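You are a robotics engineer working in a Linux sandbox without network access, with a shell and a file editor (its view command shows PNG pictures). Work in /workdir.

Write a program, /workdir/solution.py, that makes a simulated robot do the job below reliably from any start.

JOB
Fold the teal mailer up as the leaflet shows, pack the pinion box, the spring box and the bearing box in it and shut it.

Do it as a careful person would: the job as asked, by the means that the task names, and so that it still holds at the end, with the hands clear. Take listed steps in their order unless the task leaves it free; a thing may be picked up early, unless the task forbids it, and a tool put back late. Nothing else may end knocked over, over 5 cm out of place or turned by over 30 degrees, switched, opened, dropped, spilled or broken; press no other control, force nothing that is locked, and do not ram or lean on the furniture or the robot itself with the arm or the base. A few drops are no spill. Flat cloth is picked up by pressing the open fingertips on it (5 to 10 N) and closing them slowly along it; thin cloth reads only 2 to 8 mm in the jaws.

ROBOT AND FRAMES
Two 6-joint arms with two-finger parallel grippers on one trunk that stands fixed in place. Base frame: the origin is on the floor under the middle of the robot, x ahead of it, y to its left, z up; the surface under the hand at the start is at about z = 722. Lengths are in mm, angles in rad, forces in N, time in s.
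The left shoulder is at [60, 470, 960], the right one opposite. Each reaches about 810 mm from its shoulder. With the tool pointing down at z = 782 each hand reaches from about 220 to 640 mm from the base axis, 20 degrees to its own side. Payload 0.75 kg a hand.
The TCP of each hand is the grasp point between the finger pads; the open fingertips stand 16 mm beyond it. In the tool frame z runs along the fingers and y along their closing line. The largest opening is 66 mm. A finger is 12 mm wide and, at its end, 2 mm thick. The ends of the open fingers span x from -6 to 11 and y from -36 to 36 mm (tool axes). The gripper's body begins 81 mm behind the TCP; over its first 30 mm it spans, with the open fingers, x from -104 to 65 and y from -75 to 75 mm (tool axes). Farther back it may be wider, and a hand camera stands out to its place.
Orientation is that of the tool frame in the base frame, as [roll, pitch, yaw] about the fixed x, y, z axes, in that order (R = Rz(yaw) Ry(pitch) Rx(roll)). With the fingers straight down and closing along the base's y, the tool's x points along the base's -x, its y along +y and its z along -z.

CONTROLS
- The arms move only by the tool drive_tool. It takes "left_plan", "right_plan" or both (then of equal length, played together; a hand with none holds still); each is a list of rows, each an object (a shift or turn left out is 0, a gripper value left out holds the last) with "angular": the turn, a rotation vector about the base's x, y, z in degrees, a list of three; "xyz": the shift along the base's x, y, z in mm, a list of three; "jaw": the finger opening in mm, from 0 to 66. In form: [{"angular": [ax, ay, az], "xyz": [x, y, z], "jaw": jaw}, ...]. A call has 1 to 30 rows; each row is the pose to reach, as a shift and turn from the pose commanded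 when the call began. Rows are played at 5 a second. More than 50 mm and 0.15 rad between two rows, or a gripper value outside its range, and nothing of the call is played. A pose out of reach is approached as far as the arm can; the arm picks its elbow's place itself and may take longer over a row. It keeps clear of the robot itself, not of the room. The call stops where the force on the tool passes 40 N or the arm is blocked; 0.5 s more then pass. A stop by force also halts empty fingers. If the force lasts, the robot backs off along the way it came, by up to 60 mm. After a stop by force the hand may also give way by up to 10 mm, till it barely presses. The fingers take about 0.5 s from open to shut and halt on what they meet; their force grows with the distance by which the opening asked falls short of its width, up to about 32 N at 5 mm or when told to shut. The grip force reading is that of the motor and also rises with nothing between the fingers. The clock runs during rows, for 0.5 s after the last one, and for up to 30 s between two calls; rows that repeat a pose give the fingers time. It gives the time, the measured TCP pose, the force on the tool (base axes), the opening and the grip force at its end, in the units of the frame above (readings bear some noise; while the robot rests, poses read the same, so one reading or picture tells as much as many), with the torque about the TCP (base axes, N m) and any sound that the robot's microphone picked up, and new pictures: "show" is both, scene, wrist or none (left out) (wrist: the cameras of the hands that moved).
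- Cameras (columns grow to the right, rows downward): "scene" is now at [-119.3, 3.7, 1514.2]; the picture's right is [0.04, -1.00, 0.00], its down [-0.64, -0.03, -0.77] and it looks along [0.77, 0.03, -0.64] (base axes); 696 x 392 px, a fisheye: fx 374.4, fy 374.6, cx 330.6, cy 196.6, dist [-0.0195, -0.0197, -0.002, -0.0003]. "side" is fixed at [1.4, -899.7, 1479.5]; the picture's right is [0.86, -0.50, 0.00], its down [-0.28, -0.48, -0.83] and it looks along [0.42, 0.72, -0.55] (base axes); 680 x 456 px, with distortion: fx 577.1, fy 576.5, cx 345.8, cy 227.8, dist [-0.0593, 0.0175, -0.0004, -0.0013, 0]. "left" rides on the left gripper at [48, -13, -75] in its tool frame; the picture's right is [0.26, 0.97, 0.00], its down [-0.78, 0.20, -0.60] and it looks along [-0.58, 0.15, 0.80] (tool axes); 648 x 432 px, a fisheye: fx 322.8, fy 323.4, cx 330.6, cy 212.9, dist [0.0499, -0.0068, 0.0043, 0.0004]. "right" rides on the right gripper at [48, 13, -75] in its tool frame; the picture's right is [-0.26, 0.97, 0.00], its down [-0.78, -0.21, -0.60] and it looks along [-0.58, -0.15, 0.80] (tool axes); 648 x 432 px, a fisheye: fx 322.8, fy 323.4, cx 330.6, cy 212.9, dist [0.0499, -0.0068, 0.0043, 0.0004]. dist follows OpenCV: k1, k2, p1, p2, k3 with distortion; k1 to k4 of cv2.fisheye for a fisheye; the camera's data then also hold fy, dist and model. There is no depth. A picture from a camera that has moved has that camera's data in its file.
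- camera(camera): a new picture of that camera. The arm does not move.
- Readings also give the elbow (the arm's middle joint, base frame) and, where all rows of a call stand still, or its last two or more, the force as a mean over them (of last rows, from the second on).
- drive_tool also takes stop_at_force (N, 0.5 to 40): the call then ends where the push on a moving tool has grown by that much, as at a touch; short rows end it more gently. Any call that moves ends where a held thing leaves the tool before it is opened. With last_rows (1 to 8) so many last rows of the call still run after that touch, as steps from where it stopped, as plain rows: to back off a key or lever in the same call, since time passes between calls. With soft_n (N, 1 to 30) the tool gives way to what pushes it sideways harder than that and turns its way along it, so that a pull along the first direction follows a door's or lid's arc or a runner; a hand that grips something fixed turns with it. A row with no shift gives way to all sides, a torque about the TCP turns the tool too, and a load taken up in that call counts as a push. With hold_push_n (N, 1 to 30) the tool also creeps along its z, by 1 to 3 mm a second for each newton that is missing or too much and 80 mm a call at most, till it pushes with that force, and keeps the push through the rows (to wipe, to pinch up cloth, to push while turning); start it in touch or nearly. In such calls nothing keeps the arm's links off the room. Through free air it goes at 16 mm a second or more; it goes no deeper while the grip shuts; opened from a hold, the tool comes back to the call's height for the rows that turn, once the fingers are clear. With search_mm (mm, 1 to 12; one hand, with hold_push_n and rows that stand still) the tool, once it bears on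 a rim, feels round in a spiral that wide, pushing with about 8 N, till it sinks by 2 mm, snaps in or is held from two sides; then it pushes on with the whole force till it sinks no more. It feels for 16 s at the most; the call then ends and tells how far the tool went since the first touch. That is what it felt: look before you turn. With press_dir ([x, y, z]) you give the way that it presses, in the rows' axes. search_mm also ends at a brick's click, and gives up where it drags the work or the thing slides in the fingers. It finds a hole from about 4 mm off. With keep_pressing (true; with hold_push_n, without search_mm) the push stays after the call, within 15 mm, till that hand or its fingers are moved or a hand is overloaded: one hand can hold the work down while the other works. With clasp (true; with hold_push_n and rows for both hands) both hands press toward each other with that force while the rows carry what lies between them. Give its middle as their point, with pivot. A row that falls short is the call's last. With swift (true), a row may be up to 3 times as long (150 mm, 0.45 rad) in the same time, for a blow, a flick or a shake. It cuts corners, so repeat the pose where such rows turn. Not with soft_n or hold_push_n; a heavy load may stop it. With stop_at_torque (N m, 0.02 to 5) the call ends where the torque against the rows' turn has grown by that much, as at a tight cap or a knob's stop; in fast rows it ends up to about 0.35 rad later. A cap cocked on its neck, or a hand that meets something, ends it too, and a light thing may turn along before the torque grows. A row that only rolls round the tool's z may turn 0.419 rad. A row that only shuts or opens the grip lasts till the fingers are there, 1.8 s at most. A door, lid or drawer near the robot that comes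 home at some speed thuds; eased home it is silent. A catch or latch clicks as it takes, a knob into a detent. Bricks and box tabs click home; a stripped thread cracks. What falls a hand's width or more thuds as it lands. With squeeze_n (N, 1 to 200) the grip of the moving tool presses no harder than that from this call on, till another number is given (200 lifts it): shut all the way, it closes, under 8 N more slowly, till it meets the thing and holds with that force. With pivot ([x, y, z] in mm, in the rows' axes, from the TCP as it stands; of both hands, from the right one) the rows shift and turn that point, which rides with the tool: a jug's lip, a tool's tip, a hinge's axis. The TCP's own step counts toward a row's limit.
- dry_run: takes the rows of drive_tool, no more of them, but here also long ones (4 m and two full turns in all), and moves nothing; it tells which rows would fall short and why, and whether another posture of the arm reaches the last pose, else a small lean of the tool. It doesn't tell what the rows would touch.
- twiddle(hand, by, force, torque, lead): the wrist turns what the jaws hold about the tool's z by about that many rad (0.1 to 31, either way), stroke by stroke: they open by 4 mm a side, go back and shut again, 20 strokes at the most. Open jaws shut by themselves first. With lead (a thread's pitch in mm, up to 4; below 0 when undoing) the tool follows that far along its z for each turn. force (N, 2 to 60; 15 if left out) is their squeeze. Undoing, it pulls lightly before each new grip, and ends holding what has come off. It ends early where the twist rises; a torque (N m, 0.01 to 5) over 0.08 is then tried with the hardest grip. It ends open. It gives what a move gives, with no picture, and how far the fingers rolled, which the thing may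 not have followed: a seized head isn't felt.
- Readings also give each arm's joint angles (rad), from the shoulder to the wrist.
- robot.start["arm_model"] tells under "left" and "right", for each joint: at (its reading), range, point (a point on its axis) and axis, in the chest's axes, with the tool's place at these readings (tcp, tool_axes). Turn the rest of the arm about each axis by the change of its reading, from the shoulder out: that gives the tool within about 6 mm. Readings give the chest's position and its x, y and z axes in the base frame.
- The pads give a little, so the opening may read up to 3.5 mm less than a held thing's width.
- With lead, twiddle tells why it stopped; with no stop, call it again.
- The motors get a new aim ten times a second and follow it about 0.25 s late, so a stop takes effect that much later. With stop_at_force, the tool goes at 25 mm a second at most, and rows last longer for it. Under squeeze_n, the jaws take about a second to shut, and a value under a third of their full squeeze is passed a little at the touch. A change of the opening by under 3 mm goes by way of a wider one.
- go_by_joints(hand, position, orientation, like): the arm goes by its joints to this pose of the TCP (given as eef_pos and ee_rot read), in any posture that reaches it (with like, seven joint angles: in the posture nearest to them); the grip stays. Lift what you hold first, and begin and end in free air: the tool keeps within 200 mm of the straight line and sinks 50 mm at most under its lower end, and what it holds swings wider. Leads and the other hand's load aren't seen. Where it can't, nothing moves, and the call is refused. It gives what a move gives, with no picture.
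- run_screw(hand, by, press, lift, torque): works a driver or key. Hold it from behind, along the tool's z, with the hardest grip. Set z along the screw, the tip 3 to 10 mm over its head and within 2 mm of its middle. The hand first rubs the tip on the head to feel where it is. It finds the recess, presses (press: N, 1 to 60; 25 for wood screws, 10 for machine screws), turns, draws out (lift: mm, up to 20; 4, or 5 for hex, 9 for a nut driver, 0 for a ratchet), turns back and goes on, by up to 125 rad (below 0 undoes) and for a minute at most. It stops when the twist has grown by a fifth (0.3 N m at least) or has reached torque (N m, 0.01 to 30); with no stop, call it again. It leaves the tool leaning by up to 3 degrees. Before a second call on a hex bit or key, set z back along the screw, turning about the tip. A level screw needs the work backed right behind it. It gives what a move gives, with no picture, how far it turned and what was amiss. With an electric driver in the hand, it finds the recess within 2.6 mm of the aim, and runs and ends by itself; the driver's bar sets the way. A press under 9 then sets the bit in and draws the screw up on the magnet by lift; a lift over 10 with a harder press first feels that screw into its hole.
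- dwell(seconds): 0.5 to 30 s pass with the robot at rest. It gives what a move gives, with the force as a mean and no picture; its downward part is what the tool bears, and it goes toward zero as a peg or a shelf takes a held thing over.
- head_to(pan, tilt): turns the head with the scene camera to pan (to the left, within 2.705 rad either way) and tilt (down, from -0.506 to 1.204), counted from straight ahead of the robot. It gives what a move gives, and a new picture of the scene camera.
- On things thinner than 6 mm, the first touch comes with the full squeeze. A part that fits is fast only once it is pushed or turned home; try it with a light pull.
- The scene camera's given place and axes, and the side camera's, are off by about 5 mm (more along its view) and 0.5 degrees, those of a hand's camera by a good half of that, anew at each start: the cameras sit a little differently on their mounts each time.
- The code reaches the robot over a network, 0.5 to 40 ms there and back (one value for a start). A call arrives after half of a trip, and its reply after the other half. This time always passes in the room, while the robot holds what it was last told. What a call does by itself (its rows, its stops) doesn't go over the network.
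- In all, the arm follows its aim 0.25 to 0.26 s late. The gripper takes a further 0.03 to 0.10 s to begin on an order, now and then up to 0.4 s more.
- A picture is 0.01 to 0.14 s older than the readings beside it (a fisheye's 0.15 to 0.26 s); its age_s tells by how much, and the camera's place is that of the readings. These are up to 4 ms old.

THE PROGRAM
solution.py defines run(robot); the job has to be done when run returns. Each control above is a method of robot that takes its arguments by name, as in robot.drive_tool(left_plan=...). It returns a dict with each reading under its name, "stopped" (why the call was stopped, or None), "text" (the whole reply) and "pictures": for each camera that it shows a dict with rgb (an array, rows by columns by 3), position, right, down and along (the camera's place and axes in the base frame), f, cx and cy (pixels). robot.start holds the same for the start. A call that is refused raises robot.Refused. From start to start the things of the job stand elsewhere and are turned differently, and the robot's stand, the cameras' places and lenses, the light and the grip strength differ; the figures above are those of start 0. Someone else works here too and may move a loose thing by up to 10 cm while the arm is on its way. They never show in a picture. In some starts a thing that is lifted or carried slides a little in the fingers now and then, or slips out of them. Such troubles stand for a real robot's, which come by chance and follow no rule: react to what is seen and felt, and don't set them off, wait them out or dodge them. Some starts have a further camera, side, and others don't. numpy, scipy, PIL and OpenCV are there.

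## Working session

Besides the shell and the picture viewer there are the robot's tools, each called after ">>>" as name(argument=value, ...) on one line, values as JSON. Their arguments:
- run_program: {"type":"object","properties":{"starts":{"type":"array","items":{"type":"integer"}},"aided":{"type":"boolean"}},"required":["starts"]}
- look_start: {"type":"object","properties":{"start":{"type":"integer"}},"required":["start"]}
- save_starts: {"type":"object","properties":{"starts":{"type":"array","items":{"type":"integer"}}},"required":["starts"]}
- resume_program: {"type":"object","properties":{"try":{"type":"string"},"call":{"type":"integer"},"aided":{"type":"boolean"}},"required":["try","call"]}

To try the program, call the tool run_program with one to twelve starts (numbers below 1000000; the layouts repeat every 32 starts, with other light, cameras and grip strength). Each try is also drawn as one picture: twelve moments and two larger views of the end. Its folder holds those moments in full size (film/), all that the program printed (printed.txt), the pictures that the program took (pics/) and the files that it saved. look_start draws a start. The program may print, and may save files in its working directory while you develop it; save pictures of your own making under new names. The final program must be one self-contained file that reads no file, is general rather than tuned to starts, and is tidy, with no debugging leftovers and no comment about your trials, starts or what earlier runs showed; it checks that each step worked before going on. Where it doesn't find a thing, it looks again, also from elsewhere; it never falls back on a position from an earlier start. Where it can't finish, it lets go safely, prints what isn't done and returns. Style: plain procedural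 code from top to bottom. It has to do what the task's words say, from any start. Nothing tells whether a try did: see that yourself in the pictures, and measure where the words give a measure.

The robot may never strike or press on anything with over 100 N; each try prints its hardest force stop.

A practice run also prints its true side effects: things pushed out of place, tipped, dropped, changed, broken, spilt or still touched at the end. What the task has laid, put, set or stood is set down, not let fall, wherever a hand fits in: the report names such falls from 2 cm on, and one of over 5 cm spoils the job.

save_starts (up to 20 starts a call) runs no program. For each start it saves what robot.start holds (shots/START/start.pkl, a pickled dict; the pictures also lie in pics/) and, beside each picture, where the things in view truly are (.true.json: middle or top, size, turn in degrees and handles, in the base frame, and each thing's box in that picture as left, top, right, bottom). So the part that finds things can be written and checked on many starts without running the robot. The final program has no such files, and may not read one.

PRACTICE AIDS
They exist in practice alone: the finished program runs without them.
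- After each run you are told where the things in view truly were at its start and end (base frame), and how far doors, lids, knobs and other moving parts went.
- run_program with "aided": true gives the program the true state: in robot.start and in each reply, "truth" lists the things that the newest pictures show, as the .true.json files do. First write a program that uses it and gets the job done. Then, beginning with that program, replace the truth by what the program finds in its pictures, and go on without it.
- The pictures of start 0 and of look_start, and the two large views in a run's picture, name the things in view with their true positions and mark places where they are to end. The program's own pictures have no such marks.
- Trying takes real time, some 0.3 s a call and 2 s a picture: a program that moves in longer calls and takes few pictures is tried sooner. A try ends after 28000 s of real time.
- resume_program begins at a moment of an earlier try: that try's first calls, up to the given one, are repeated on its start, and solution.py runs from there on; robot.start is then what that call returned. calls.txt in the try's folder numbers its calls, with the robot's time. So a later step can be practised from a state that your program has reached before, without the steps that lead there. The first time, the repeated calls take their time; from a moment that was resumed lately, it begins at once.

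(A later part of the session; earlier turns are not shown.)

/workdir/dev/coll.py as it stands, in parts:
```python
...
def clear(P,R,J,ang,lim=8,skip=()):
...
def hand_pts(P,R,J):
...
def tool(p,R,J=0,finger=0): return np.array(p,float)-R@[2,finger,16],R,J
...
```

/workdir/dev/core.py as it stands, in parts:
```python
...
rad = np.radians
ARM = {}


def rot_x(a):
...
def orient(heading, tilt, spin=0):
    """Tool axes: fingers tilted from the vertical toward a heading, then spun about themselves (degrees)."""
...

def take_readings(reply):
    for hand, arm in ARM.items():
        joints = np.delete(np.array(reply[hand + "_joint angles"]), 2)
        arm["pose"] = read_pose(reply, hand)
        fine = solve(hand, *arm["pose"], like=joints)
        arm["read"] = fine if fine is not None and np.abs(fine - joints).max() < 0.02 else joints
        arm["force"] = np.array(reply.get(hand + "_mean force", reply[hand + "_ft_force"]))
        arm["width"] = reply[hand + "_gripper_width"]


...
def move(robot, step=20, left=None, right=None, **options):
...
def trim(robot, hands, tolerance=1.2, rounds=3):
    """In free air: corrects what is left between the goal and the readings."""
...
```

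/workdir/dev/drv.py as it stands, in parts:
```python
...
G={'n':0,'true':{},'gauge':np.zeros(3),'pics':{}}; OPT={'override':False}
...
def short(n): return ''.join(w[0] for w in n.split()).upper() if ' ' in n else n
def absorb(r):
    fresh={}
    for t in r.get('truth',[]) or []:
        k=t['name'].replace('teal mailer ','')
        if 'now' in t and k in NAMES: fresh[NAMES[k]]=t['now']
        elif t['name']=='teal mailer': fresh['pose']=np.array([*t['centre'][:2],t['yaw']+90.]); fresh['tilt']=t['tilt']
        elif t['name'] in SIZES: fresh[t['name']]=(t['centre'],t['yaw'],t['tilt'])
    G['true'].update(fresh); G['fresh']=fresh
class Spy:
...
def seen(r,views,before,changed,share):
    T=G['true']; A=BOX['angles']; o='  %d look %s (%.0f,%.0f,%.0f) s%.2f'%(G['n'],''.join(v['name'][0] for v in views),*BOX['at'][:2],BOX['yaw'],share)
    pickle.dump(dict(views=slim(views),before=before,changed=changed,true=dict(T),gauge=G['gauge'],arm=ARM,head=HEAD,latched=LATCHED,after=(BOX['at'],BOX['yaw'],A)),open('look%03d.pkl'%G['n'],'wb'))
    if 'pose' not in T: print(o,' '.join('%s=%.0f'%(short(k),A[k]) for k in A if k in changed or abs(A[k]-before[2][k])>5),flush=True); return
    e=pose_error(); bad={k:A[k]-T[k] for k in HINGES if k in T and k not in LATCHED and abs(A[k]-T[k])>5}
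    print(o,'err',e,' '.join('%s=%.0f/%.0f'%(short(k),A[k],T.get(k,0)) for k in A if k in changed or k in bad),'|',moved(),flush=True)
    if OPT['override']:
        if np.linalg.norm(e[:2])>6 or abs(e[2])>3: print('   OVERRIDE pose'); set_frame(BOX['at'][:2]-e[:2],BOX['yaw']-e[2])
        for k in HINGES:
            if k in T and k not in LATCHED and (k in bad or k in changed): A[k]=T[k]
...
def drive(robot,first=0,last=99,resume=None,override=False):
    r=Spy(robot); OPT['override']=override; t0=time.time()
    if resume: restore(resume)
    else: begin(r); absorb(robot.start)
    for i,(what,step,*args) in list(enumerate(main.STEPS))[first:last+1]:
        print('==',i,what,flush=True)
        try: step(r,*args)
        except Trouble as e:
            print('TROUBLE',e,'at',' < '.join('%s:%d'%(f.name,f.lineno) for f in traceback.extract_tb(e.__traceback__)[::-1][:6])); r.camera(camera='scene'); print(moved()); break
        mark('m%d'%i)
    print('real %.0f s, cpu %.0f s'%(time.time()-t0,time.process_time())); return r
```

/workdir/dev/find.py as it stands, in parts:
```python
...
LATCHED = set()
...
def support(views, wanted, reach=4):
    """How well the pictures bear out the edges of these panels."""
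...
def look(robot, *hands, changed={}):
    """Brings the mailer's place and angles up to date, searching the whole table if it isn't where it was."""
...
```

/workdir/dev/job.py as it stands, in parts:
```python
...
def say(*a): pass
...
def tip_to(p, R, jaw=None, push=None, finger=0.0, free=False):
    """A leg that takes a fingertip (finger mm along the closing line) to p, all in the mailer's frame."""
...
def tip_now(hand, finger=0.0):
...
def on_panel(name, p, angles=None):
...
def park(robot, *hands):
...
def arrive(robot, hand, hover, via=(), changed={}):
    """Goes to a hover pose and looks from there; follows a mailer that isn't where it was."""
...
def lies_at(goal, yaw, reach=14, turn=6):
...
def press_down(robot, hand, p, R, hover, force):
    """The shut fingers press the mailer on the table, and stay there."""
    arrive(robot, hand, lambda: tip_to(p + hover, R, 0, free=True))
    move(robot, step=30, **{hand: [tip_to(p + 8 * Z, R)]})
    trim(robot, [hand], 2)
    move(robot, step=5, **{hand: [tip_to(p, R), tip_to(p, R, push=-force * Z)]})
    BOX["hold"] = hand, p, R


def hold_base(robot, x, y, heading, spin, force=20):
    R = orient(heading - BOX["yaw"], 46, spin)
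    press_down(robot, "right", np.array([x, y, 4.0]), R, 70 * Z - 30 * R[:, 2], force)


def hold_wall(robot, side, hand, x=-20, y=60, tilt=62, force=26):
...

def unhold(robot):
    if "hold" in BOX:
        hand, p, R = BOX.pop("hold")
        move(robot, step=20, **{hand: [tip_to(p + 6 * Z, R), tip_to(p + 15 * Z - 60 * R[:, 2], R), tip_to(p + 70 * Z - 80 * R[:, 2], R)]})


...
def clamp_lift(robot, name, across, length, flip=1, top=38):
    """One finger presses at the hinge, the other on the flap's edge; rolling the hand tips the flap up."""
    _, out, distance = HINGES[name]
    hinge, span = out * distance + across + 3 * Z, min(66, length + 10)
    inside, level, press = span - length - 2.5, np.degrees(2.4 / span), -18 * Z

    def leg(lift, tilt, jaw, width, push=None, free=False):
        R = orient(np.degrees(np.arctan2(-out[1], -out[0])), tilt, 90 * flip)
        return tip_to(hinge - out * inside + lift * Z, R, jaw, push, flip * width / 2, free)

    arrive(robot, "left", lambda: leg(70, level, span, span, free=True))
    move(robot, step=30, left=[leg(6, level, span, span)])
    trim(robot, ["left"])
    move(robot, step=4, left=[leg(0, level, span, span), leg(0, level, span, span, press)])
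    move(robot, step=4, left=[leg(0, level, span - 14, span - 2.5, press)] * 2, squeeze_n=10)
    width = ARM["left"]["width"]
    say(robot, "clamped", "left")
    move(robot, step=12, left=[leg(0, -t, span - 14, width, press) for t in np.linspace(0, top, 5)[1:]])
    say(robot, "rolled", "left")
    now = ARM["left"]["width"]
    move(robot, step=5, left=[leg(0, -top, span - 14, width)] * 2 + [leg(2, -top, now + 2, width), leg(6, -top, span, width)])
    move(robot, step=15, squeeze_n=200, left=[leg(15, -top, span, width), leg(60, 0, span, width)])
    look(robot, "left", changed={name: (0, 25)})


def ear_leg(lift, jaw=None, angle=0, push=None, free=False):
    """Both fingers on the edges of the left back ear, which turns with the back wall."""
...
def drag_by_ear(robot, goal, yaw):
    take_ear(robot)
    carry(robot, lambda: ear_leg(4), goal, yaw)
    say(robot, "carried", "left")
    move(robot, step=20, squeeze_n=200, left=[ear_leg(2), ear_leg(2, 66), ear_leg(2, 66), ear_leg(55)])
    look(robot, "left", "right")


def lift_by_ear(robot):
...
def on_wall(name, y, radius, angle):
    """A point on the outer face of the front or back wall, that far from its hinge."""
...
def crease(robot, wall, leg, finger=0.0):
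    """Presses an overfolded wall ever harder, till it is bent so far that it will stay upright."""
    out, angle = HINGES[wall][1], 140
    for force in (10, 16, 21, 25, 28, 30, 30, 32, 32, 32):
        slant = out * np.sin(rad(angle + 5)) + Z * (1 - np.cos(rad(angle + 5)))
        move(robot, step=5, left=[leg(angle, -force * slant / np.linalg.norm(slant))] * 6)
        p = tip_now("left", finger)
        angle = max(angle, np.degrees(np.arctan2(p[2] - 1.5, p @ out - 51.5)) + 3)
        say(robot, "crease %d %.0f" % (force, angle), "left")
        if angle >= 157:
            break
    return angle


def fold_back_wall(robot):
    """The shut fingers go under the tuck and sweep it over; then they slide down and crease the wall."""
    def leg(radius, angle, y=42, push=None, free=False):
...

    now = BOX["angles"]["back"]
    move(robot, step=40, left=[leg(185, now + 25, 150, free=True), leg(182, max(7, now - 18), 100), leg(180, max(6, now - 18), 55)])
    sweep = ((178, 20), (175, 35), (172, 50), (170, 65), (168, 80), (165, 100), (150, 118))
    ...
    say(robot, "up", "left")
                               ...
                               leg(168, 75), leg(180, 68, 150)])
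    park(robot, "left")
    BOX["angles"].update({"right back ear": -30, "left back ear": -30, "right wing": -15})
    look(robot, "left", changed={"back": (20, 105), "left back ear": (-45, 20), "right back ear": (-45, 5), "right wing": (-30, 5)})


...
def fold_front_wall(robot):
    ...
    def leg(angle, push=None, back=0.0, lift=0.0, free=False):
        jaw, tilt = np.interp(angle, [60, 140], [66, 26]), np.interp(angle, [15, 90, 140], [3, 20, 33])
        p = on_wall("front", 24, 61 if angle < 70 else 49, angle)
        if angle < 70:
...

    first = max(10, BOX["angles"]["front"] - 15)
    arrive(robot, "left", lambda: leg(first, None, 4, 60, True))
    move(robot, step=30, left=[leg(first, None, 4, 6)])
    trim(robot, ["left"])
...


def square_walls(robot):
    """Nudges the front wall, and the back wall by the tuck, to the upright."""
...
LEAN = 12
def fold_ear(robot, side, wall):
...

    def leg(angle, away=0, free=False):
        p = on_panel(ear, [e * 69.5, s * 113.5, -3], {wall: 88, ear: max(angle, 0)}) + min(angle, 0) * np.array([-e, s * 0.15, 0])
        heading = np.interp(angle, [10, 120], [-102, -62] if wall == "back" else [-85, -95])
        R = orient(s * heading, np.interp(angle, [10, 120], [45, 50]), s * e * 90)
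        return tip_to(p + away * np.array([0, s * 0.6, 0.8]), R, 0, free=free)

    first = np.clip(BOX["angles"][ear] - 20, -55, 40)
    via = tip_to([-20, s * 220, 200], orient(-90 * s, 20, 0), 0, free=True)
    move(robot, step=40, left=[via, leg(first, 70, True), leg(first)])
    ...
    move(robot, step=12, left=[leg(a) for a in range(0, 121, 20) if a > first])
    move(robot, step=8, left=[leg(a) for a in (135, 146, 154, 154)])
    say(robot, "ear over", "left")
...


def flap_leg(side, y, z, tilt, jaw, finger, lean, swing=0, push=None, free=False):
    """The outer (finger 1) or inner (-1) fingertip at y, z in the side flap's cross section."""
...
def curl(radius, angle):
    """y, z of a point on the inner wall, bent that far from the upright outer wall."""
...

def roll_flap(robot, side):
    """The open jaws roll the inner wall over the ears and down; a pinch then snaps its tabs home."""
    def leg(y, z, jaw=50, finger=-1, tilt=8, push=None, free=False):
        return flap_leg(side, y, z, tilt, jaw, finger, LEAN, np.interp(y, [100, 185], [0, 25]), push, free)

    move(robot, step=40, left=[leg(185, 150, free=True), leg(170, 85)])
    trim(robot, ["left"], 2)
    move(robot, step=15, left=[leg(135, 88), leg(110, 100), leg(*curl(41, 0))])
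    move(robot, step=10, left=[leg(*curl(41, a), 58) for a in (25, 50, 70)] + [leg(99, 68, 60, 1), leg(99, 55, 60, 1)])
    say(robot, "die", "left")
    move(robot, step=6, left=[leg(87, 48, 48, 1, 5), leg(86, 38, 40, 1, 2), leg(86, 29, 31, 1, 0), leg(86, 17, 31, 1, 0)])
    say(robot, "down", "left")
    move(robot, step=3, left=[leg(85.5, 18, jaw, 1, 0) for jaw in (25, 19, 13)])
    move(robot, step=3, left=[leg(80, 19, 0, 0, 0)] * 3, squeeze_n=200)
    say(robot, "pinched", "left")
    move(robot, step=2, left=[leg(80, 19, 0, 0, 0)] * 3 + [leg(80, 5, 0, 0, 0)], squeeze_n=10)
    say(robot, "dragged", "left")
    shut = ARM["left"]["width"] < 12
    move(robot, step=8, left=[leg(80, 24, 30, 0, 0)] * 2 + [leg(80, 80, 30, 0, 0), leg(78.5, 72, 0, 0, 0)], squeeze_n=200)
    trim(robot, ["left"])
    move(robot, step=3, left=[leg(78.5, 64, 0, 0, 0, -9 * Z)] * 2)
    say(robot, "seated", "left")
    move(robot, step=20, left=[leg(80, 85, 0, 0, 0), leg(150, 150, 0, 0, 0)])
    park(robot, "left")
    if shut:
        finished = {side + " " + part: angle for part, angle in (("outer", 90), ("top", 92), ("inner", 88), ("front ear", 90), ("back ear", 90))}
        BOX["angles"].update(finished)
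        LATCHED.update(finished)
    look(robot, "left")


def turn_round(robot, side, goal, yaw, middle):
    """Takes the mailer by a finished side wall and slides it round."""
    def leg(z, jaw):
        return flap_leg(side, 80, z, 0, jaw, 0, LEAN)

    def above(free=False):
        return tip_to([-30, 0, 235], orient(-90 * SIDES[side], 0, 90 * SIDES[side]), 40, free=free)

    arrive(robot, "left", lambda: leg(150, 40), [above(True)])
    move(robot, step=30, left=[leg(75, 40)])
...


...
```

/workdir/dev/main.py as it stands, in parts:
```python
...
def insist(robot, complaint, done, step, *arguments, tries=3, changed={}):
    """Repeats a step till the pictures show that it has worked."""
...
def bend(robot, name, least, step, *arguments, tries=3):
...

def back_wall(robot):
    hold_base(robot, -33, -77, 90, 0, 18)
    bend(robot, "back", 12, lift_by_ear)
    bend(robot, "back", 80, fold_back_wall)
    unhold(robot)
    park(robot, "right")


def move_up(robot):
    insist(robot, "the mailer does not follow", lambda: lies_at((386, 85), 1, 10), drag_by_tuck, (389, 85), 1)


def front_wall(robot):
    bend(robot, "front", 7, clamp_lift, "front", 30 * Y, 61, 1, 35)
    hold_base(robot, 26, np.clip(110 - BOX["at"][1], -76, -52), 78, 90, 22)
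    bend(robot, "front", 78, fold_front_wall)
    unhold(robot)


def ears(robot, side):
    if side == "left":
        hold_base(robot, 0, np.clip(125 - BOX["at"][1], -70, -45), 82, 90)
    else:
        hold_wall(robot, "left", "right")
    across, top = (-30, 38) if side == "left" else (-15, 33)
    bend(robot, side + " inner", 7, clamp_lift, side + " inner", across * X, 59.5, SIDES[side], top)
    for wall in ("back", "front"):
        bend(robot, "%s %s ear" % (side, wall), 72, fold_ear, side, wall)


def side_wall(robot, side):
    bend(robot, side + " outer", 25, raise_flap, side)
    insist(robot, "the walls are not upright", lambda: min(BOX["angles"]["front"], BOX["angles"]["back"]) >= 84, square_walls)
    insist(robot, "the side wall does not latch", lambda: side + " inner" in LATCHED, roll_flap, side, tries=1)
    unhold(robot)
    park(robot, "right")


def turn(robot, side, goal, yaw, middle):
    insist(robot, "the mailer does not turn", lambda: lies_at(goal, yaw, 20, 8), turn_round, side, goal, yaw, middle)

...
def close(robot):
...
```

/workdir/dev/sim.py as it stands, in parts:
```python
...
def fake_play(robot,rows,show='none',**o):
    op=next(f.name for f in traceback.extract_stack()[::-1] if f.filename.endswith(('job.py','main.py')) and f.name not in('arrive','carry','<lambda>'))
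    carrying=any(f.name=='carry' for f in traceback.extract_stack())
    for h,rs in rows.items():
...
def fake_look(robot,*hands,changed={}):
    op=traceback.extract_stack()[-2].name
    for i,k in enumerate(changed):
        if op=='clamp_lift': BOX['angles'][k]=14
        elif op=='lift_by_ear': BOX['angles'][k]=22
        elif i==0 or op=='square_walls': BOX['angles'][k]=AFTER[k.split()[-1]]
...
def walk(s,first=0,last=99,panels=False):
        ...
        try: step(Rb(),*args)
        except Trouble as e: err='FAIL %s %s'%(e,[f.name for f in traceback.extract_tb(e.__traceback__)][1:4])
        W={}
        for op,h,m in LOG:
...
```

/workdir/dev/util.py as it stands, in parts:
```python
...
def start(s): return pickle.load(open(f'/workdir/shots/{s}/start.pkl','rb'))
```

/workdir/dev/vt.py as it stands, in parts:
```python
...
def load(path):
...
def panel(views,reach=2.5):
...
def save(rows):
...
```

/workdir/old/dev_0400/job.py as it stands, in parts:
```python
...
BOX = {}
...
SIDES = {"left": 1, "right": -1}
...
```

View /tmp/m.png

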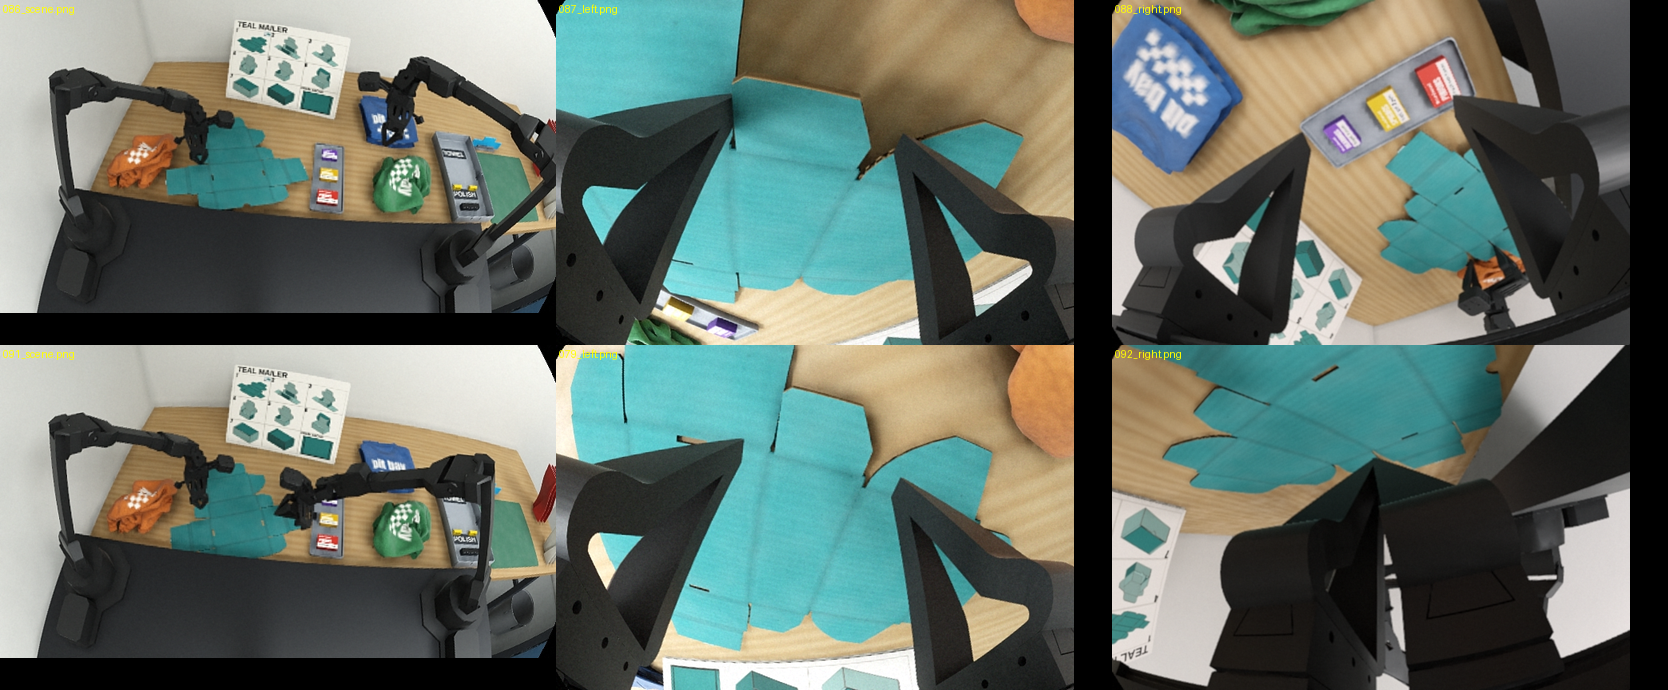

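```bash
cd /workdir; cat > /tmp/t1.py <<'E'
import sys; sys.path.insert(0,'/workdir/dev')
from vt import *
rows=[]
for p in ('063_start27/look125','063_start24/look124'):
    d=load(p); print(d['changed'], {k:round(v) for k,v in BOX['angles'].items() if abs(v)>3})
    V=d['views']
    steady = ~np.any([CARRIES[n] for n in d['changed']],axis=0)
    fit(V, {"place": [10, 10, 5]}, (14, 8, 5), steady); print(BOX['at'],BOX['yaw'])
    for a in range(70,115,5):
        BOX['angles']['back']=a; print(a,[round(support([v],CARRIES['back']),1) for v in V])
    BOX['angles']['back']=91
    rows.append(panel(V))
save(rows)
E
python3 /tmp/t1.py
```

```text
{'back': (20, 105), 'left back ear': (-45, 20), 'right back ear': (-45, 5), 'right wing': (-30, 5)} {'back': 17, 'left back ear': -30, 'right back ear': -30, 'right wing': -15}
[328.   92.4 722. ] 21.39642248807854
70 [np.float64(-46.2), np.float64(-40.8)]
75 [np.float64(-45.6), np.float64(-40.8)]
80 [np.float64(-44.4), np.float64(-30.9)]
85 [np.float64(-43.8), np.float64(-13.0)]
90 [np.float64(-41.1), np.float64(-39.6)]
95 [np.float64(-40.5), np.float64(5.8)]
100 [np.float64(-38.4), np.float64(21.9)]
105 [np.float64(-35.4), np.float64(16.2)]
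110 [np.float64(-27.3), np.float64(20.0)]
{'back': (20, 105), 'left back ear': (-45, 20), 'right back ear': (-45, 5), 'right wing': (-30, 5)} {'back': 17, 'left back ear': -30, 'left wing': 3, 'right back ear': -30, 'right wing': -15}
[319.8 197.2 722. ] 21.323511498383393
70 [np.float64(-42.6), np.float64(-42.2)]
75 [np.float64(-41.4), np.float64(-38.8)]
80 [np.float64(-40.8), np.float64(-37.4)]
85 [np.float64(-39.0), np.float64(-25.6)]
90 [np.float64(-38.1), np.float64(-10.3)]
95 [np.float64(-36.9), np.float64(-25.9)]
100 [np.float64(-36.6), np.float64(17.0)]
105 [np.float64(-33.9), np.float64(19.5)]
110 [np.float64(-30.9), np.float64(24.0)]
```

View /tmp/m.png

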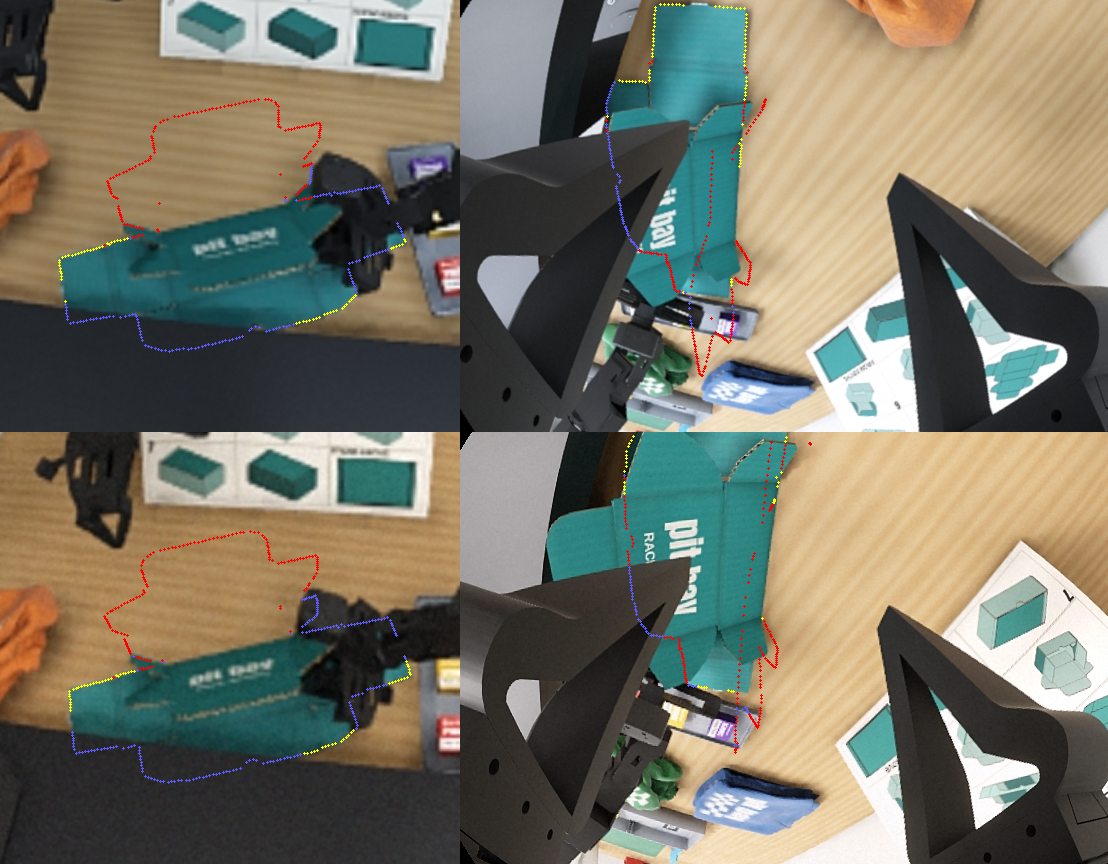

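```bash
cd /workdir; cut -c1-150 runs/063_start21/printed.txt | sed -n '27,46p'; cat > /tmp/t2.py <<'E'
import sys; sys.path.insert(0,'/workdir/dev')
from coll import *
for x,y,h,t,sp in ((-33,-77,70,46,0),(-20,-75,70,46,0),(-45,-77,70,46,0),(-45,-77,50,46,0),(-45,-79,40,48,0),(-40,-79,90,48,0),(0,-79,110,48,0),(20,-79,110,48,0),(20,-79,90,48,0),(-45,-79,60,60,90),(-33,-79,70,60,90),(-33,-79,70,60,-90)):
    print((x,y,h,t,sp))
    for rw in (0,-25,-45):
        o=[]
        for b in range(100,161,10):
            res=clear(*tool([x,y,4],orient(h,t,sp)),{'back':b,'right wing':rw,'right back ear':-30},12,skip=('base','right outer','front'))
            o.append('%d:%s'%(b,','.join('%s/%s=%.0f'%(a[:4],k.split()[-1][:4],v) for (a,k),v in sorted(res.items(),key=lambda z:z[1])[:1])))
        print('    ',rw,' '.join(o))
E
python3 /tmp/t2.py
```

```text
   104 up [-14  41 135] F [ 3 -1  4] j0 back=114 lid=12 box(2,-1,-2) tilt2
   106 crease 10 140 [24 23 41] F [4 1 5] j0 back=135 lid=-5 LBE=-1 RW=-8 box(2,-1,-2)
   107 crease 16 140 [23 24 38] F [ 6 -2  8] j0 LBE=-5 RBE=-5 box(1,-0,-1)
   108 crease 21 140 [22 27 35] F [ 9 -2  9] j0 back=140 lid=-8 LBE=-12 RBE=-10 RW=-12 box(0,0,-1)
   109 crease 25 140 [20 28 32] F [ 8 -2 11] j0 LBE=-18 RBE=-17 RW=-19 box(-1,0,0)
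   110 crease 28 141 [20 30 30] F [ 9 -2 10] j0 back=144 LBE=-23 RBE=-21 RW=-24 box(-1,0,0)
   111 crease 30 144 [19 31 28] F [10 -3 15] j0 LBE=-28 RBE=-28 RW=-29 box(-1,1,0)
   112 crease 30 151 [16 31 24] F [ 9 -4 20] j0 back=153 LBE=-48 RBE=-48 RW=-40 box(-1,2,1)
   113 crease 32 157 [13 32 20] F [ 9 -3 24] j0 back=158 LBE=-62 RBE=-68 RW=-48 box(-2,2,1)
   114 crease 32 157 [13 32 20] F [ 8  2 33] j0  box(-2,2,1)
  119 look sl (321,133,21) s0.93 err [-0.4 -1.1 -0.9] back=94/94 LBE=-34/-32 RBE=-35/-36 RW=-23/-22 | back=94 lid=1 LBE=-32 RBE=-36 RW=-22
MARK m2 call 121 t=206
== 3 moving the mailer up
  125 look sl (321,132,21) s0.91 err [-0.3 -1.4 -0.9]  | 
   127 tuck held [ 36  34 193] F [-3  8  0] j2  box(-7,1,1)
  134 look slr (376,129,0) s0.88 err [-1.2  0.3 -0.4]  | back=88
  138 look sl (376,128,1) s0.89 err [-0.9 -1.1 -0.2]  | 
   140 tuck held [ 57  33 193] F [-6  5  0] j2  box(1,1,0)
  147 look slr (393,131,-0) s0.93 err [-0.3  0.5 -0.8]  | 
MARK m3 call 147 t=233
(-33, -77, 70, 46, 0)
     0 100:fin+/ear=9 110:fin+/ear=9 120:d405/tuck=3 130:fin-/wing=1 140:fin-/wing=-13 150:fin+/wing=-14 160:fin+/wing=-14
     -25 100:fin+/ear=9 110:fin+/ear=9 120:d405/tuck=3 130:d405/wing=8 140:fin-/wing=6 150:fin-/wing=-8 160:fin+/wing=-14
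     -45 100:fin+/ear=9 110:fin+/ear=9 120:d405/tuck=3 130:fin+/ear=9 140:fin+/ear=9 150:fin-/wing=8 160:fin+/wing=-4
(-20, -75, 70, 46, 0)
     0 100: 110:d405/tuck=9 120:d405/tuck=1 130:fin-/wing=-6 140:fin-/wing=-14 150:fin+/wing=-15 160:fin+/wing=-13
     -25 100: 110:d405/tuck=9 120:d405/tuck=1 130:brk/wing=4 140:fin-/wing=-1 150:fin-/wing=-12 160:fin+/wing=-14
     -45 100: 110:d405/tuck=9 120:d405/tuck=1 130:d405/wing=5 140:d405/wing=9 150:fin-/wing=3 160:fin+/wing=-8
(-45, -77, 70, 46, 0)
     0 100:tip+/ear=1 110:tip+/ear=1 120:tip+/ear=1 130:tip+/ear=1 140:fin-/wing=-7 150:fin-/wing=-13 160:fin+/wing=-14
     -25 100:tip+/ear=1 110:tip+/ear=1 120:tip+/ear=1 130:tip+/ear=1 140:tip+/ear=1 150:fin-/wing=-4 160:fin+/wing=-14
     -45 100:tip+/ear=1 110:tip+/ear=1 120:tip+/ear=1 130:tip+/ear=1 140:tip+/ear=1 150:tip+/ear=1 160:fin+/wing=-1
(-45, -77, 50, 46, 0)
     0 100:tip+/ear=1 110:tip+/ear=1 120:tip+/ear=1 130:tip+/ear=1 140:tip+/ear=1 150:fin-/wing=-14 160:fin+/wing=-13
     -25 100:tip+/ear=1 110:tip+/ear=1 120:tip+/ear=1 130:tip+/ear=1 140:tip+/ear=1 150:tip+/ear=1 160:fin+/wing=-14
     -45 100:tip+/ear=1 110:tip+/ear=1 120:tip+/ear=1 130:tip+/ear=1 140:tip+/ear=1 150:tip+/ear=1 160:fin+/wing=-7
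(-45, -79, 40, 48, 0)
     0 100:tip+/ear=0 110:tip+/ear=0 120:tip+/ear=0 130:tip+/ear=0 140:tip+/ear=0 150:fin-/wing=-10 160:fin-/wing=-14
     -25 100:tip+/ear=0 110:tip+/ear=0 120:tip+/ear=0 130:tip+/ear=0 140:tip+/ear=0 150:tip+/ear=0 160:fin+/wing=-13
     -45 100:tip+/ear=0 110:tip+/ear=0 120:tip+/ear=0 130:tip+/ear=0 140:tip+/ear=0 150:tip+/ear=0 160:fin+/wing=-7
(-40, -79, 90, 48, 0)
     0 100:fin+/ear=7 110:fin+/ear=7 120:d405/wing=4 130:fin-/wing=-3 140:fin-/wing=-13 150:fin+/wing=-14 160:fin+/wing=-12
     -25 100:fin+/ear=7 110:fin+/ear=7 120:fin+/ear=7 130:d405/wing=5 140:fin-/wing=2 150:fin-/wing=-8 160:fin-/wing=-13
     -45 100:fin+/ear=7 110:fin+/ear=7 120:fin+/ear=7 130:fin+/ear=7 140:fin+/ear=7 150:fin-/wing=6 160:fin-/wing=-1
(0, -79, 110, 48, 0)
     0 100:d405/wing=-9 110:d405/wing=-7 120:fin-/ear=-2 130:fin-/ear=-9 140:fin-/ear=-14 150:fin-/ear=-14 160:fin-/ear=-13
     -25 100:d405/lid=6 110:d405/wing=-15 120:d405/wing=-7 130:fin-/ear=-9 140:fin-/ear=-14 150:fin-/ear=-14 160:fin-/ear=-13
     -45 100:d405/lid=6 110:d405/wing=-2 120:d405/wing=-16 130:fin-/ear=-9 140:fin-/ear=-14 150:fin-/ear=-14 160:fin-/ear=-13
(20, -79, 110, 48, 0)
     0 100:d405/wing=-19 110:fin-/ear=-10 120:fin-/ear=-14 130:fin-/ear=-13 140:fin-/ear=-13 150:fin+/ear=-13 160:fin+/ear=-12
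     -25 100:d405/wing=-12 110:d405/wing=-13 120:fin-/ear=-14 130:fin-/ear=-13 140:fin-/ear=-13 150:fin+/ear=-13 160:fin+/ear=-12
     -45 100:fin-/ear=-2 110:d405/wing=-18 120:fin-/ear=-14 130:fin-/ear=-13 140:fin-/ear=-13 150:fin+/ear=-13 160:fin+/ear=-12
(20, -79, 90, 48, 0)
     0 100:d405/wing=-16 110:d405/wing=-7 120:fin-/ear=-7 130:fin-/ear=-12 140:fin-/ear=-13 150:fin-/ear=-13 160:fin-/ear=-12
     -25 100:d405/wing=-1 110:d405/wing=-17 120:fin-/ear=-7 130:fin-/ear=-12 140:fin-/ear=-13 150:fin-/ear=-13 160:fin-/ear=-12
     -45 100:d405/wing=8 110:d405/wing=-5 120:fin-/ear=-7 130:fin-/ear=-12 140:fin-/ear=-13 150:fin-/ear=-13 160:fin-/ear=-12
(-45, -79, 60, 60, 90)
     0 100:tip-/ear=0 110:tip-/ear=0 120:tip-/ear=0 130:tip-/ear=0 140:tip-/ear=0 150:fin+/wing=-1 160:fin+/wing=-14
     -25 100:tip-/ear=0 110:tip-/ear=0 120:tip-/ear=0 130:tip-/ear=0 140:tip-/ear=0 150:tip-/ear=0 160:tip-/ear=0
     -45 100:tip-/ear=0 110:tip-/ear=0 120:tip-/ear=0 130:tip-/ear=0 140:tip-/ear=0 150:tip-/ear=0 160:tip-/ear=0
(-33, -79, 70, 60, 90)
     0 100:rail/inne=-1 110:rail/inne=-1 120:rail/inne=-1 130:rail/inne=-1 140:rail/inne=-1 150:fin+/wing=-6 160:fin+/wing=-12
     -25 100:rail/inne=-1 110:rail/inne=-1 120:rail/inne=-1 130:rail/inne=-1 140:rail/inne=-1 150:rail/inne=-1 160:rail/inne=-1
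     -45 100:rail/inne=-1 110:rail/inne=-1 120:rail/inne=-1 130:rail/inne=-1 140:rail/inne=-1 150:rail/inne=-1 160:rail/inne=-1
(-33, -79, 70, 60, -90)
     0 100:fin+/ear=3 110:fin+/ear=3 120:fin+/ear=3 130:fin+/ear=3 140:fin+/ear=3 150:fin-/wing=-6 160:fin-/wing=-13
     -25 100:fin+/ear=3 110:fin+/ear=3 120:fin+/ear=3 130:fin+/ear=3 140:fin+/ear=3 150:fin+/ear=3 160:fin-/wing=0
     -45 100:fin+/ear=3 110:fin+/ear=3 120:fin+/ear=3 130:fin+/ear=3 140:fin+/ear=3 150:fin+/ear=3 160:fin+/ear=3
```

```bash
cd /workdir; cat > /tmp/t2.py <<'E'
import sys; sys.path.insert(0,'/workdir/dev')
from coll import *
for x,y,h in ((-33,-77,70),(-36,-77,60)):
 for t in (46,50):
  for sp in (-60,-40,-20,0,20,40,60):
    T=tool([x,y,4],orient(h,t,sp)); C=hand_pts(*T); low=C[(C-T[0])@T[1][:,2]<-40][:,2].min()
    o=[]
    for rw in (0,-25):
        best={}
        for b in range(95,161,5):
            res=clear(*T,{'back':b,'right wing':rw if b<145 else -45,'right back ear':-30},40,skip=('base','right outer','front','right front ear','right inner','right top'))
            for (a,k),v in res.items():
                if a[:3] not in('tip','fin') and v<best.get('v',99): best=dict(v=v,s='%d:%s/%s=%.0f'%(b,a,k.split()[-1],v))
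        o.append(best.get('s','-'))
    print((x,y,h,t,sp),'low %.0f'%low,o)
E
python3 /tmp/t2.py
```

```text
(-33, -77, 70, 46, -60) low 15 ['125:rail/wing=-23', '135:rail/wing=-22']
(-33, -77, 70, 46, -40) low 15 ['120:rail/wing=-16', '130:rail/wing=-10']
(-33, -77, 70, 46, -20) low 13 ['140:rail/wing=-3', '125:d405/tuck=0']
(-33, -77, 70, 46, 0) low 17 ['140:rail/wing=-2', '120:d405/tuck=3']
(-33, -77, 70, 46, 20) low 13 ['140:rail/wing=-3', '120:d405/wing=3']
(-33, -77, 70, 46, 40) low 15 ['140:rail/wing=-8', '155:rail/wing=3']
(-33, -77, 70, 46, 60) low 15 ['140:rail/wing=-15', '150:rail/wing=-1']
(-33, -77, 70, 50, -60) low 7 ['130:rail/wing=-21', '135:rail/wing=-16']
(-33, -77, 70, 50, -40) low 7 ['120:rail/wing=-9', '130:rail/wing=-1']
(-33, -77, 70, 50, -20) low 4 ['140:rail/wing=3', '125:d405/tuck=11']
(-33, -77, 70, 50, 0) low 9 ['140:rail/wing=5', '135:d405/wing=12']
(-33, -77, 70, 50, 20) low 4 ['140:rail/wing=3', '120:d405/wing=9']
(-33, -77, 70, 50, 40) low 7 ['140:rail/wing=-3', '155:rail/wing=6']
(-33, -77, 70, 50, 60) low 7 ['140:rail/wing=-11', '150:rail/wing=2']
(-36, -77, 60, 46, -60) low 15 ['130:rail/wing=-23', '140:rail/wing=-23']
(-36, -77, 60, 46, -40) low 15 ['140:rail/wing=-12', '135:d405/tuck=-9']
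(-36, -77, 60, 46, -20) low 13 ['130:d405/tuck=-8', '130:d405/tuck=-8']
(-36, -77, 60, 46, 0) low 17 ['140:rail/wing=0', '120:d405/tuck=2']
(-36, -77, 60, 46, 20) low 13 ['140:rail/wing=2', '160:rail/wing=7']
(-36, -77, 60, 46, 40) low 15 ['140:rail/wing=1', '140:rail/tuck=5']
(-36, -77, 60, 46, 60) low 15 ['140:rail/wing=-4', '150:rail/wing=3']
(-36, -77, 60, 50, -60) low 7 ['130:rail/wing=-20', '140:rail/wing=-16']
(-36, -77, 60, 50, -40) low 7 ['135:rail/wing=-4', '140:rail/wing=1']
(-36, -77, 60, 50, -20) low 4 ['140:rail/wing=2', '130:d405/tuck=5']
(-36, -77, 60, 50, 0) low 9 ['140:rail/wing=7', '125:d405/tuck=8']
(-36, -77, 60, 50, 20) low 4 ['140:rail/wing=9', '160:rail/wing=11']
(-36, -77, 60, 50, 40) low 7 ['140:rail/wing=6', '160:rail/wing=9']
(-36, -77, 60, 50, 60) low 7 ['140:rail/wing=0', '155:rail/wing=6']
```

```bash
cd /workdir; cat runs/*/texts.txt runs/*/printed.txt 2>/dev/null | grep -a -o "heard.*" | cut -c1-80 | sort | uniq -c | sort -rn | head; cat runs/*/texts.txt | grep -a "stopped in\|out of reach" | sed 's/[0-9.]\+/N/g' | cut -c1-170 | sort | uniq -c | sort -rn | head -12; python3 - <<'E'
import pickle
d=pickle.load(open('/workdir/shots/0/start.pkl','rb')); print([k for k in d])
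E
```

```text
      7 heard: click
      2 heard: thud
      1 heard: click']
      6 stopped in row N (left hand): the held thing left the tool; the commanded pose is now the measured one
      5 stopped in row N (left hand): the force on the tool passed its limit at N N (the readings are from after the stop); the commanded pose is now the measured one
      1 stopped in row N (right hand): the held thing left the tool; the commanded pose is now the measured one
      1 right hand out of reach, approached as far as the arm can: row N (row N: the arm can't take that pose from this posture; short by N mm and N rad)
['stopped', 'text', 'clock', 'left_eef_pos', 'left_ee_rot', 'left_ft_force', 'left_ft_torque', 'left_gripper_width', 'left_grasp_force', 'left_joint angles', 'left_elbow', 'right_eef_pos', 'right_ee_rot', 'right_ft_force', 'right_ft_torque', 'right_gripper_width', 'right_grasp_force', 'right_joint angles', 'right_elbow', 'chest position', 'chest axes', 'head pan, tilt', 'pictures', 'arm_model']
```

```bash
cd /workdir; mkdir -p old/v063 && cp dev/{core,model,see,find,job,main,drv}.py old/v063/; python3 - <<'E'
import re
def sub(f,a,b,n=1):
    s=open('dev/'+f).read(); assert s.count(a)>=1,(f,a); assert n==0 or s.count(a)==n,(f,a,s.count(a)); open('dev/'+f,'w').write(s.replace(a,b))
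# sounds
sub('core.py','ARM = {}\n','ARM = {}\nHEARD = []\n')
sub('core.py','def take_readings(reply):\n','def take_readings(reply):\n    HEARD.extend(line for line in reply["text"].split("\\n") if line.startswith("heard"))\n')
# holder
sub('job.py','''    """The shut fingers press the mailer on the table, and stay there."""
    arrive(''','''    """The shut fingers press the mailer on the table, and stay there."""
    if "hold" in BOX and BOX["hold"][0] == hand and np.linalg.norm(tip_now(hand) - p) < 9:
        return
    unhold(robot)
    arrive(''')
sub('job.py','''def hold_base(robot, x, y, heading, spin, force=20):
    R = orient(heading - BOX["yaw"], 46, spin)''','''def hold_base(robot, x, y, heading, spin, force=20, tilt=46):
    R = orient(heading - BOX["yaw"], tilt, spin)''')
# clamp
sub('job.py','''leg(0, level, span, span, press)])
''','''leg(0, level, span, span, press)])
    press = press + np.clip(ARM["left"]["force"][2] - 22, 0, 8) * Z
''')
sub('job.py','left=[ear_leg(2), ear_leg(2, 66), ear_leg(2, 66), ear_leg(55)])','left=[ear_leg(2), ear_leg(2, 60), ear_leg(2, 60), ear_leg(20, 60), ear_leg(55, 66)])')
sub('job.py','''        if angle >= 157:
''','''        if angle >= 156.5 or np.linalg.norm(ARM["left"]["force"]) > 26:
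''')
sub('job.py','''    now = BOX["angles"]["back"]
    move(''','''    hold_base(robot, -35, -77, 82, 22, 18, 48)
    if BOX["angles"]["back"] < 12:
        lift_by_ear(robot)
    now = BOX["angles"]["back"]
    if now < 12:
        return
    move(''')
sub('job.py','''    park(robot, "left")
    BOX["angles"].update({"right back ear": -30, "left back ear": -30, "right wing": -15})
    look(robot, "left", changed={"back": (20, 105),''','''    unhold(robot)
    park(robot, "left", "right")
    BOX["angles"].update({"right back ear": -30, "left back ear": -30, "right wing": -15})
    look(robot, "left", "right", changed={"back": (10, 105),''')
# front wall
sub('job.py','''on_wall("front", 24, 61 if''','''on_wall("front", 22 if held > -62 else -19, 61 if''')
sub('job.py','''    first = max(10, BOX["angles"]["front"] - 15)
''','''    first, held = max(10, BOX["angles"]["front"] - 15), np.clip(110 - BOX["at"][1], -76, -52)
    hold_base(robot, 26, held, 78, 90, 22)
''')
# ears
sub('job.py','''        p = on_panel(ear, [e * 69.5, s * 113.5, -3], {wall: 88, ear: max(angle, 0)}) + min(angle, 0) * np.array([-e, s * 0.15, 0])
        heading = np.interp(angle, [10, 120], [-102, -62] if wall == "back" else [-85, -95])
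        R = orient(s * heading, np.interp(angle, [10, 120], [45, 50]), s * e * 90)
''','''        p = on_panel(ear, [e * 69.5, s * np.interp(angle, [10, 60], [120, 113.5]), -3], {wall: 88, ear: max(angle, 0)})
        p = p + min(angle, 0) * np.array([-e, s * 0.15, 0])
        R = orient(s * np.interp(angle, [10, 120], [-102, -62] if wall == "back" else [-85, -95]), 50, s * e * 90)
''')
sub('job.py','via = tip_to([-20, s * 220, 200], orient(-90 * s, 20, 0), 0, free=True)','via = tip_to([-10, s * 165, 190], orient(-90 * s, 0, 0), 66, free=True)')
sub('job.py','(135, 146, 154, 154)','(135, 144, 150, 150)')
# roll
a=open('dev/job.py').read(); i=a.index('def roll_flap'); j=a.index('def turn_round')
new='''def roll_flap(robot, side):
    """The open jaws roll the inner wall over the ears and down; a pinch then snaps its tabs home."""
    def leg(y, z, jaw=66, finger=-1, tilt=45, push=None, free=False):
        return flap_leg(side, y, z, tilt, jaw, finger, np.interp(tilt, [15, 45], [LEAN, 16]), 0, push, free)

    move(robot, step=40, left=[leg(185, 160, free=True), leg(165, 86)])
    trim(robot, ["left"], 2)
    move(robot, step=15, left=[leg(135, 84), leg(105, 86), leg(80, 90), leg(*curl(36, 40))])
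    say(robot, "upright", "left")
    move(robot, step=10, left=[leg(*curl(41, 70), tilt=35), leg(95, 47, 60, 1, 15)])
    say(robot, "die", "left")
    HEARD.clear()
    move(robot, step=6, left=[leg(87, 46, 48, 1, 5), leg(86, 38, 40, 1, 2), leg(86, 29, 31, 1, 0), leg(86, 17, 31, 1, 0)])
    say(robot, "down", "left")
    for _ in range(3):
        move(robot, step=3, squeeze_n=200, left=[leg(85.5, 18, jaw, 1, 0) for jaw in (25, 19, 13)])
        move(robot, step=3, left=[leg(80, 19, 0, 0, 0)] * 3)
        say(robot, "pinched", "left")
        move(robot, step=2, left=[leg(80, 19, 0, 0, 0)] * 3 + [leg(80, 5, 0, 0, 0)], squeeze_n=10)
        say(robot, "dragged", "left")
        clicked = any("click" in sound for sound in HEARD)
        if clicked:
            break
    move(robot, step=8, left=[leg(80, 24, 30, 0, 0)] * 2 + [leg(80, 80, 30, 0, 0)], squeeze_n=200)
    if clicked:
        move(robot, step=8, left=[leg(78.5, 72, 0, 0, 0)])
        trim(robot, ["left"])
        move(robot, step=3, left=[leg(78.5, 64, 0, 0, 0, -9 * Z)] * 2)
        say(robot, "seated", "left")
    move(robot, step=20, left=[leg(80, 95, 30, 0, 0), leg(110, 150, 30, 0, 0)])
    park(robot, "left")
    outer, top, inner = [side + " " + part for part in ("outer", "top", "inner")]
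    finished = {outer: 90, top: 92, inner: 88, side + " front ear": 90, side + " back ear": 90}
    BOX["angles"].update(finished)
    look(robot, "left", changed={outer: (0, 95)})
    if clicked and BOX["angles"][outer] > 80:
        BOX["angles"].update(finished)
        LATCHED.update(finished)
    else:
        look(robot, "left", changed={top: (0, 95), inner: (0, 95)})


'''
open('dev/job.py','w').write(a[:i]+new+a[j:])
# main
a=open('dev/main.py').read(); i=a.index('def back_wall'); j=a.index('def turn(')
new='''def back_wall(robot):
    bend(robot, "left inner", 7, clamp_lift, "left inner", 30 * X, 59.5, -1)
    bend(robot, "back", 80, fold_back_wall, tries=4)


def move_up(robot):
    insist(robot, "the mailer does not follow", lambda: lies_at((386, 85), 1, 12), drag_by_tuck, (394, 85), 1)


def front_wall(robot):
    bend(robot, "front", 7, clamp_lift, "front", 30 * Y, 61, 1, 35)
    bend(robot, "front", 78, fold_front_wall)
    unhold(robot)


def hold_for(robot, side):
    """The right hand holds the mailer down across from the side that the left one works on."""
    if side == "left":
        hold_base(robot, 0, np.clip(125 - BOX["at"][1], -70, -45), 82, 90)
    else:
        hold_wall(robot, "left", "right")


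def ears(robot, side):
    hold_for(robot, side)
    across, top = (-30, 38) if side == "left" else (-15, 36)
    bend(robot, side + " inner", 7, clamp_lift, side + " inner", across * X, 59.5, SIDES[side], top)
    for wall in ("back", "front"):
        bend(robot, "%s %s ear" % (side, wall), 72, fold_ear, side, wall)


def latch(robot, side):
    hold_for(robot, side)
    bend(robot, side + " outer", 25, raise_flap, side)
    if side == "left":
        square_walls(robot)
    roll_flap(robot, side)


def side_wall(robot, side):
    insist(robot, "the side wall does not latch", lambda: side + " inner" in LATCHED, latch, side, changed={side + " outer": (0, 95)})
    unhold(robot)
    park(robot, "right")


'''
open('dev/main.py','w').write(a[:i]+new+a[j:])
# driver
sub('drv.py',"G['true'].update(fresh); G['fresh']=fresh","G['true'].update(fresh); G['fresh']=fresh; G.setdefault('stamp',{}).update({k:G['n'] for k in fresh})")
sub('drv.py',"    T=G['true']; A=BOX['angles']; o=","""    T={k:v for k,v in G['true'].items() if G['stamp'][k]>=G['n']-len(views)}
    if 'pose' in G['true'] and 'side' in r.start['pictures'] and any(k not in T for k in [*changed,'pose']):
        r.camera(camera='side'); T.update(G['fresh'])
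    A=BOX['angles']; o=""")
sub('drv.py',"(short(k),A[k],T.get(k,0)) for k in A if k in changed or k in bad)","(short(k),A[k],T.get(k,np.nan)) for k in A if k in changed or k in bad)")
sub('drv.py',"    r=Spy(robot); OPT","    import sys; out=sys.stdout; sys.stdout=open('log.txt','w')\n    r=Spy(robot); OPT")
sub('drv.py',"    print('real %.0f s, cpu %.0f s'%(time.time()-t0,time.process_time())); return r","""    sys.stdout.close(); sys.stdout=out; L=open('log.txt').read().split('\\n')
    print('\\n'.join([l[:110] for l in L if l.startswith(('Trying','TROUBLE'))][-4:]+[l for l in L if l.startswith('MARK')][-1:]))
    print('real %.0f s, cpu %.0f s'%(time.time()-t0,time.process_time())); return r""")
sub('drv.py',"        except Trouble as e:\n            print('TROUBLE',e,","        except Exception as e:\n            print('TROUBLE',repr(e),")
sub('sim.py',"    for i,k in enumerate(changed):\n","    HEARD.append('click')\n    for i,k in enumerate(changed):\n")
sub('sim.py',"        elif op=='lift_by_ear'","        elif op=='roll_flap': pass\n        elif op=='lift_by_ear'")
sub('sim.py',"    carrying=any(","    HEARD.append('click'); carrying=any(")
E
python3 dev/sim.py "[27,24]" 0 15 p
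```

```text
Traceback (most recent call last):
  File "/workdir/dev/sim.py", line 75, in <module>
    for s in eval(a[1]): walk(s,int(a[2]),int(a[3]),len(a)>4)
                         ~~~~^^^^^^^^^^^^^^^^^^^^^^^^^^^^^^^^
  File "/workdir/dev/sim.py", line 64, in walk
    try: step(Rb(),*args)
         ~~~~^^^^^^^^^^^^
  File "/workdir/dev/main.py", line 70, in lay_out
    insist(robot, "the blank does not follow", lambda: lies_at((330, 85), 20), drag_by_ear, (330, 85), 20)
    ~~~~~~^^^^^^^^^^^^^^^^^^^^^^^^^^^^^^^^^^^^^^^^^^^^^^^^^^^^^^^^^^^^^^^^^^^^^^^^^^^^^^^^^^^^^^^^^^^^^^^^
  File "/workdir/dev/main.py", line 55, in insist
    step(robot, *arguments)
    ~~~~^^^^^^^^^^^^^^^^^^^
  File "/workdir/dev/job.py", line 160, in drag_by_ear
    take_ear(robot)
    ~~~~~~~~^^^^^^^
  File "/workdir/dev/sim.py", line 53, in take_ear
    def take_ear(r): S['w']=55; _te(r); S['w']=0
                                ~~~^^^
  File "/workdir/dev/job.py", line 147, in take_ear
    clamp_lift(robot, "left back ear", 77 * X, 49.5, -1)
    ~~~~~~~~~~^^^^^^^^^^^^^^^^^^^^^^^^^^^^^^^^^^^^^^^^^^
  File "/workdir/dev/job.py", line 125, in clamp_lift
    press = press + np.clip(ARM["left"]["force"][2] - 22, 0, 8) * Z
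                            ~~~~~~~~~~~^^^^^^^^^
KeyError: 'force'
```

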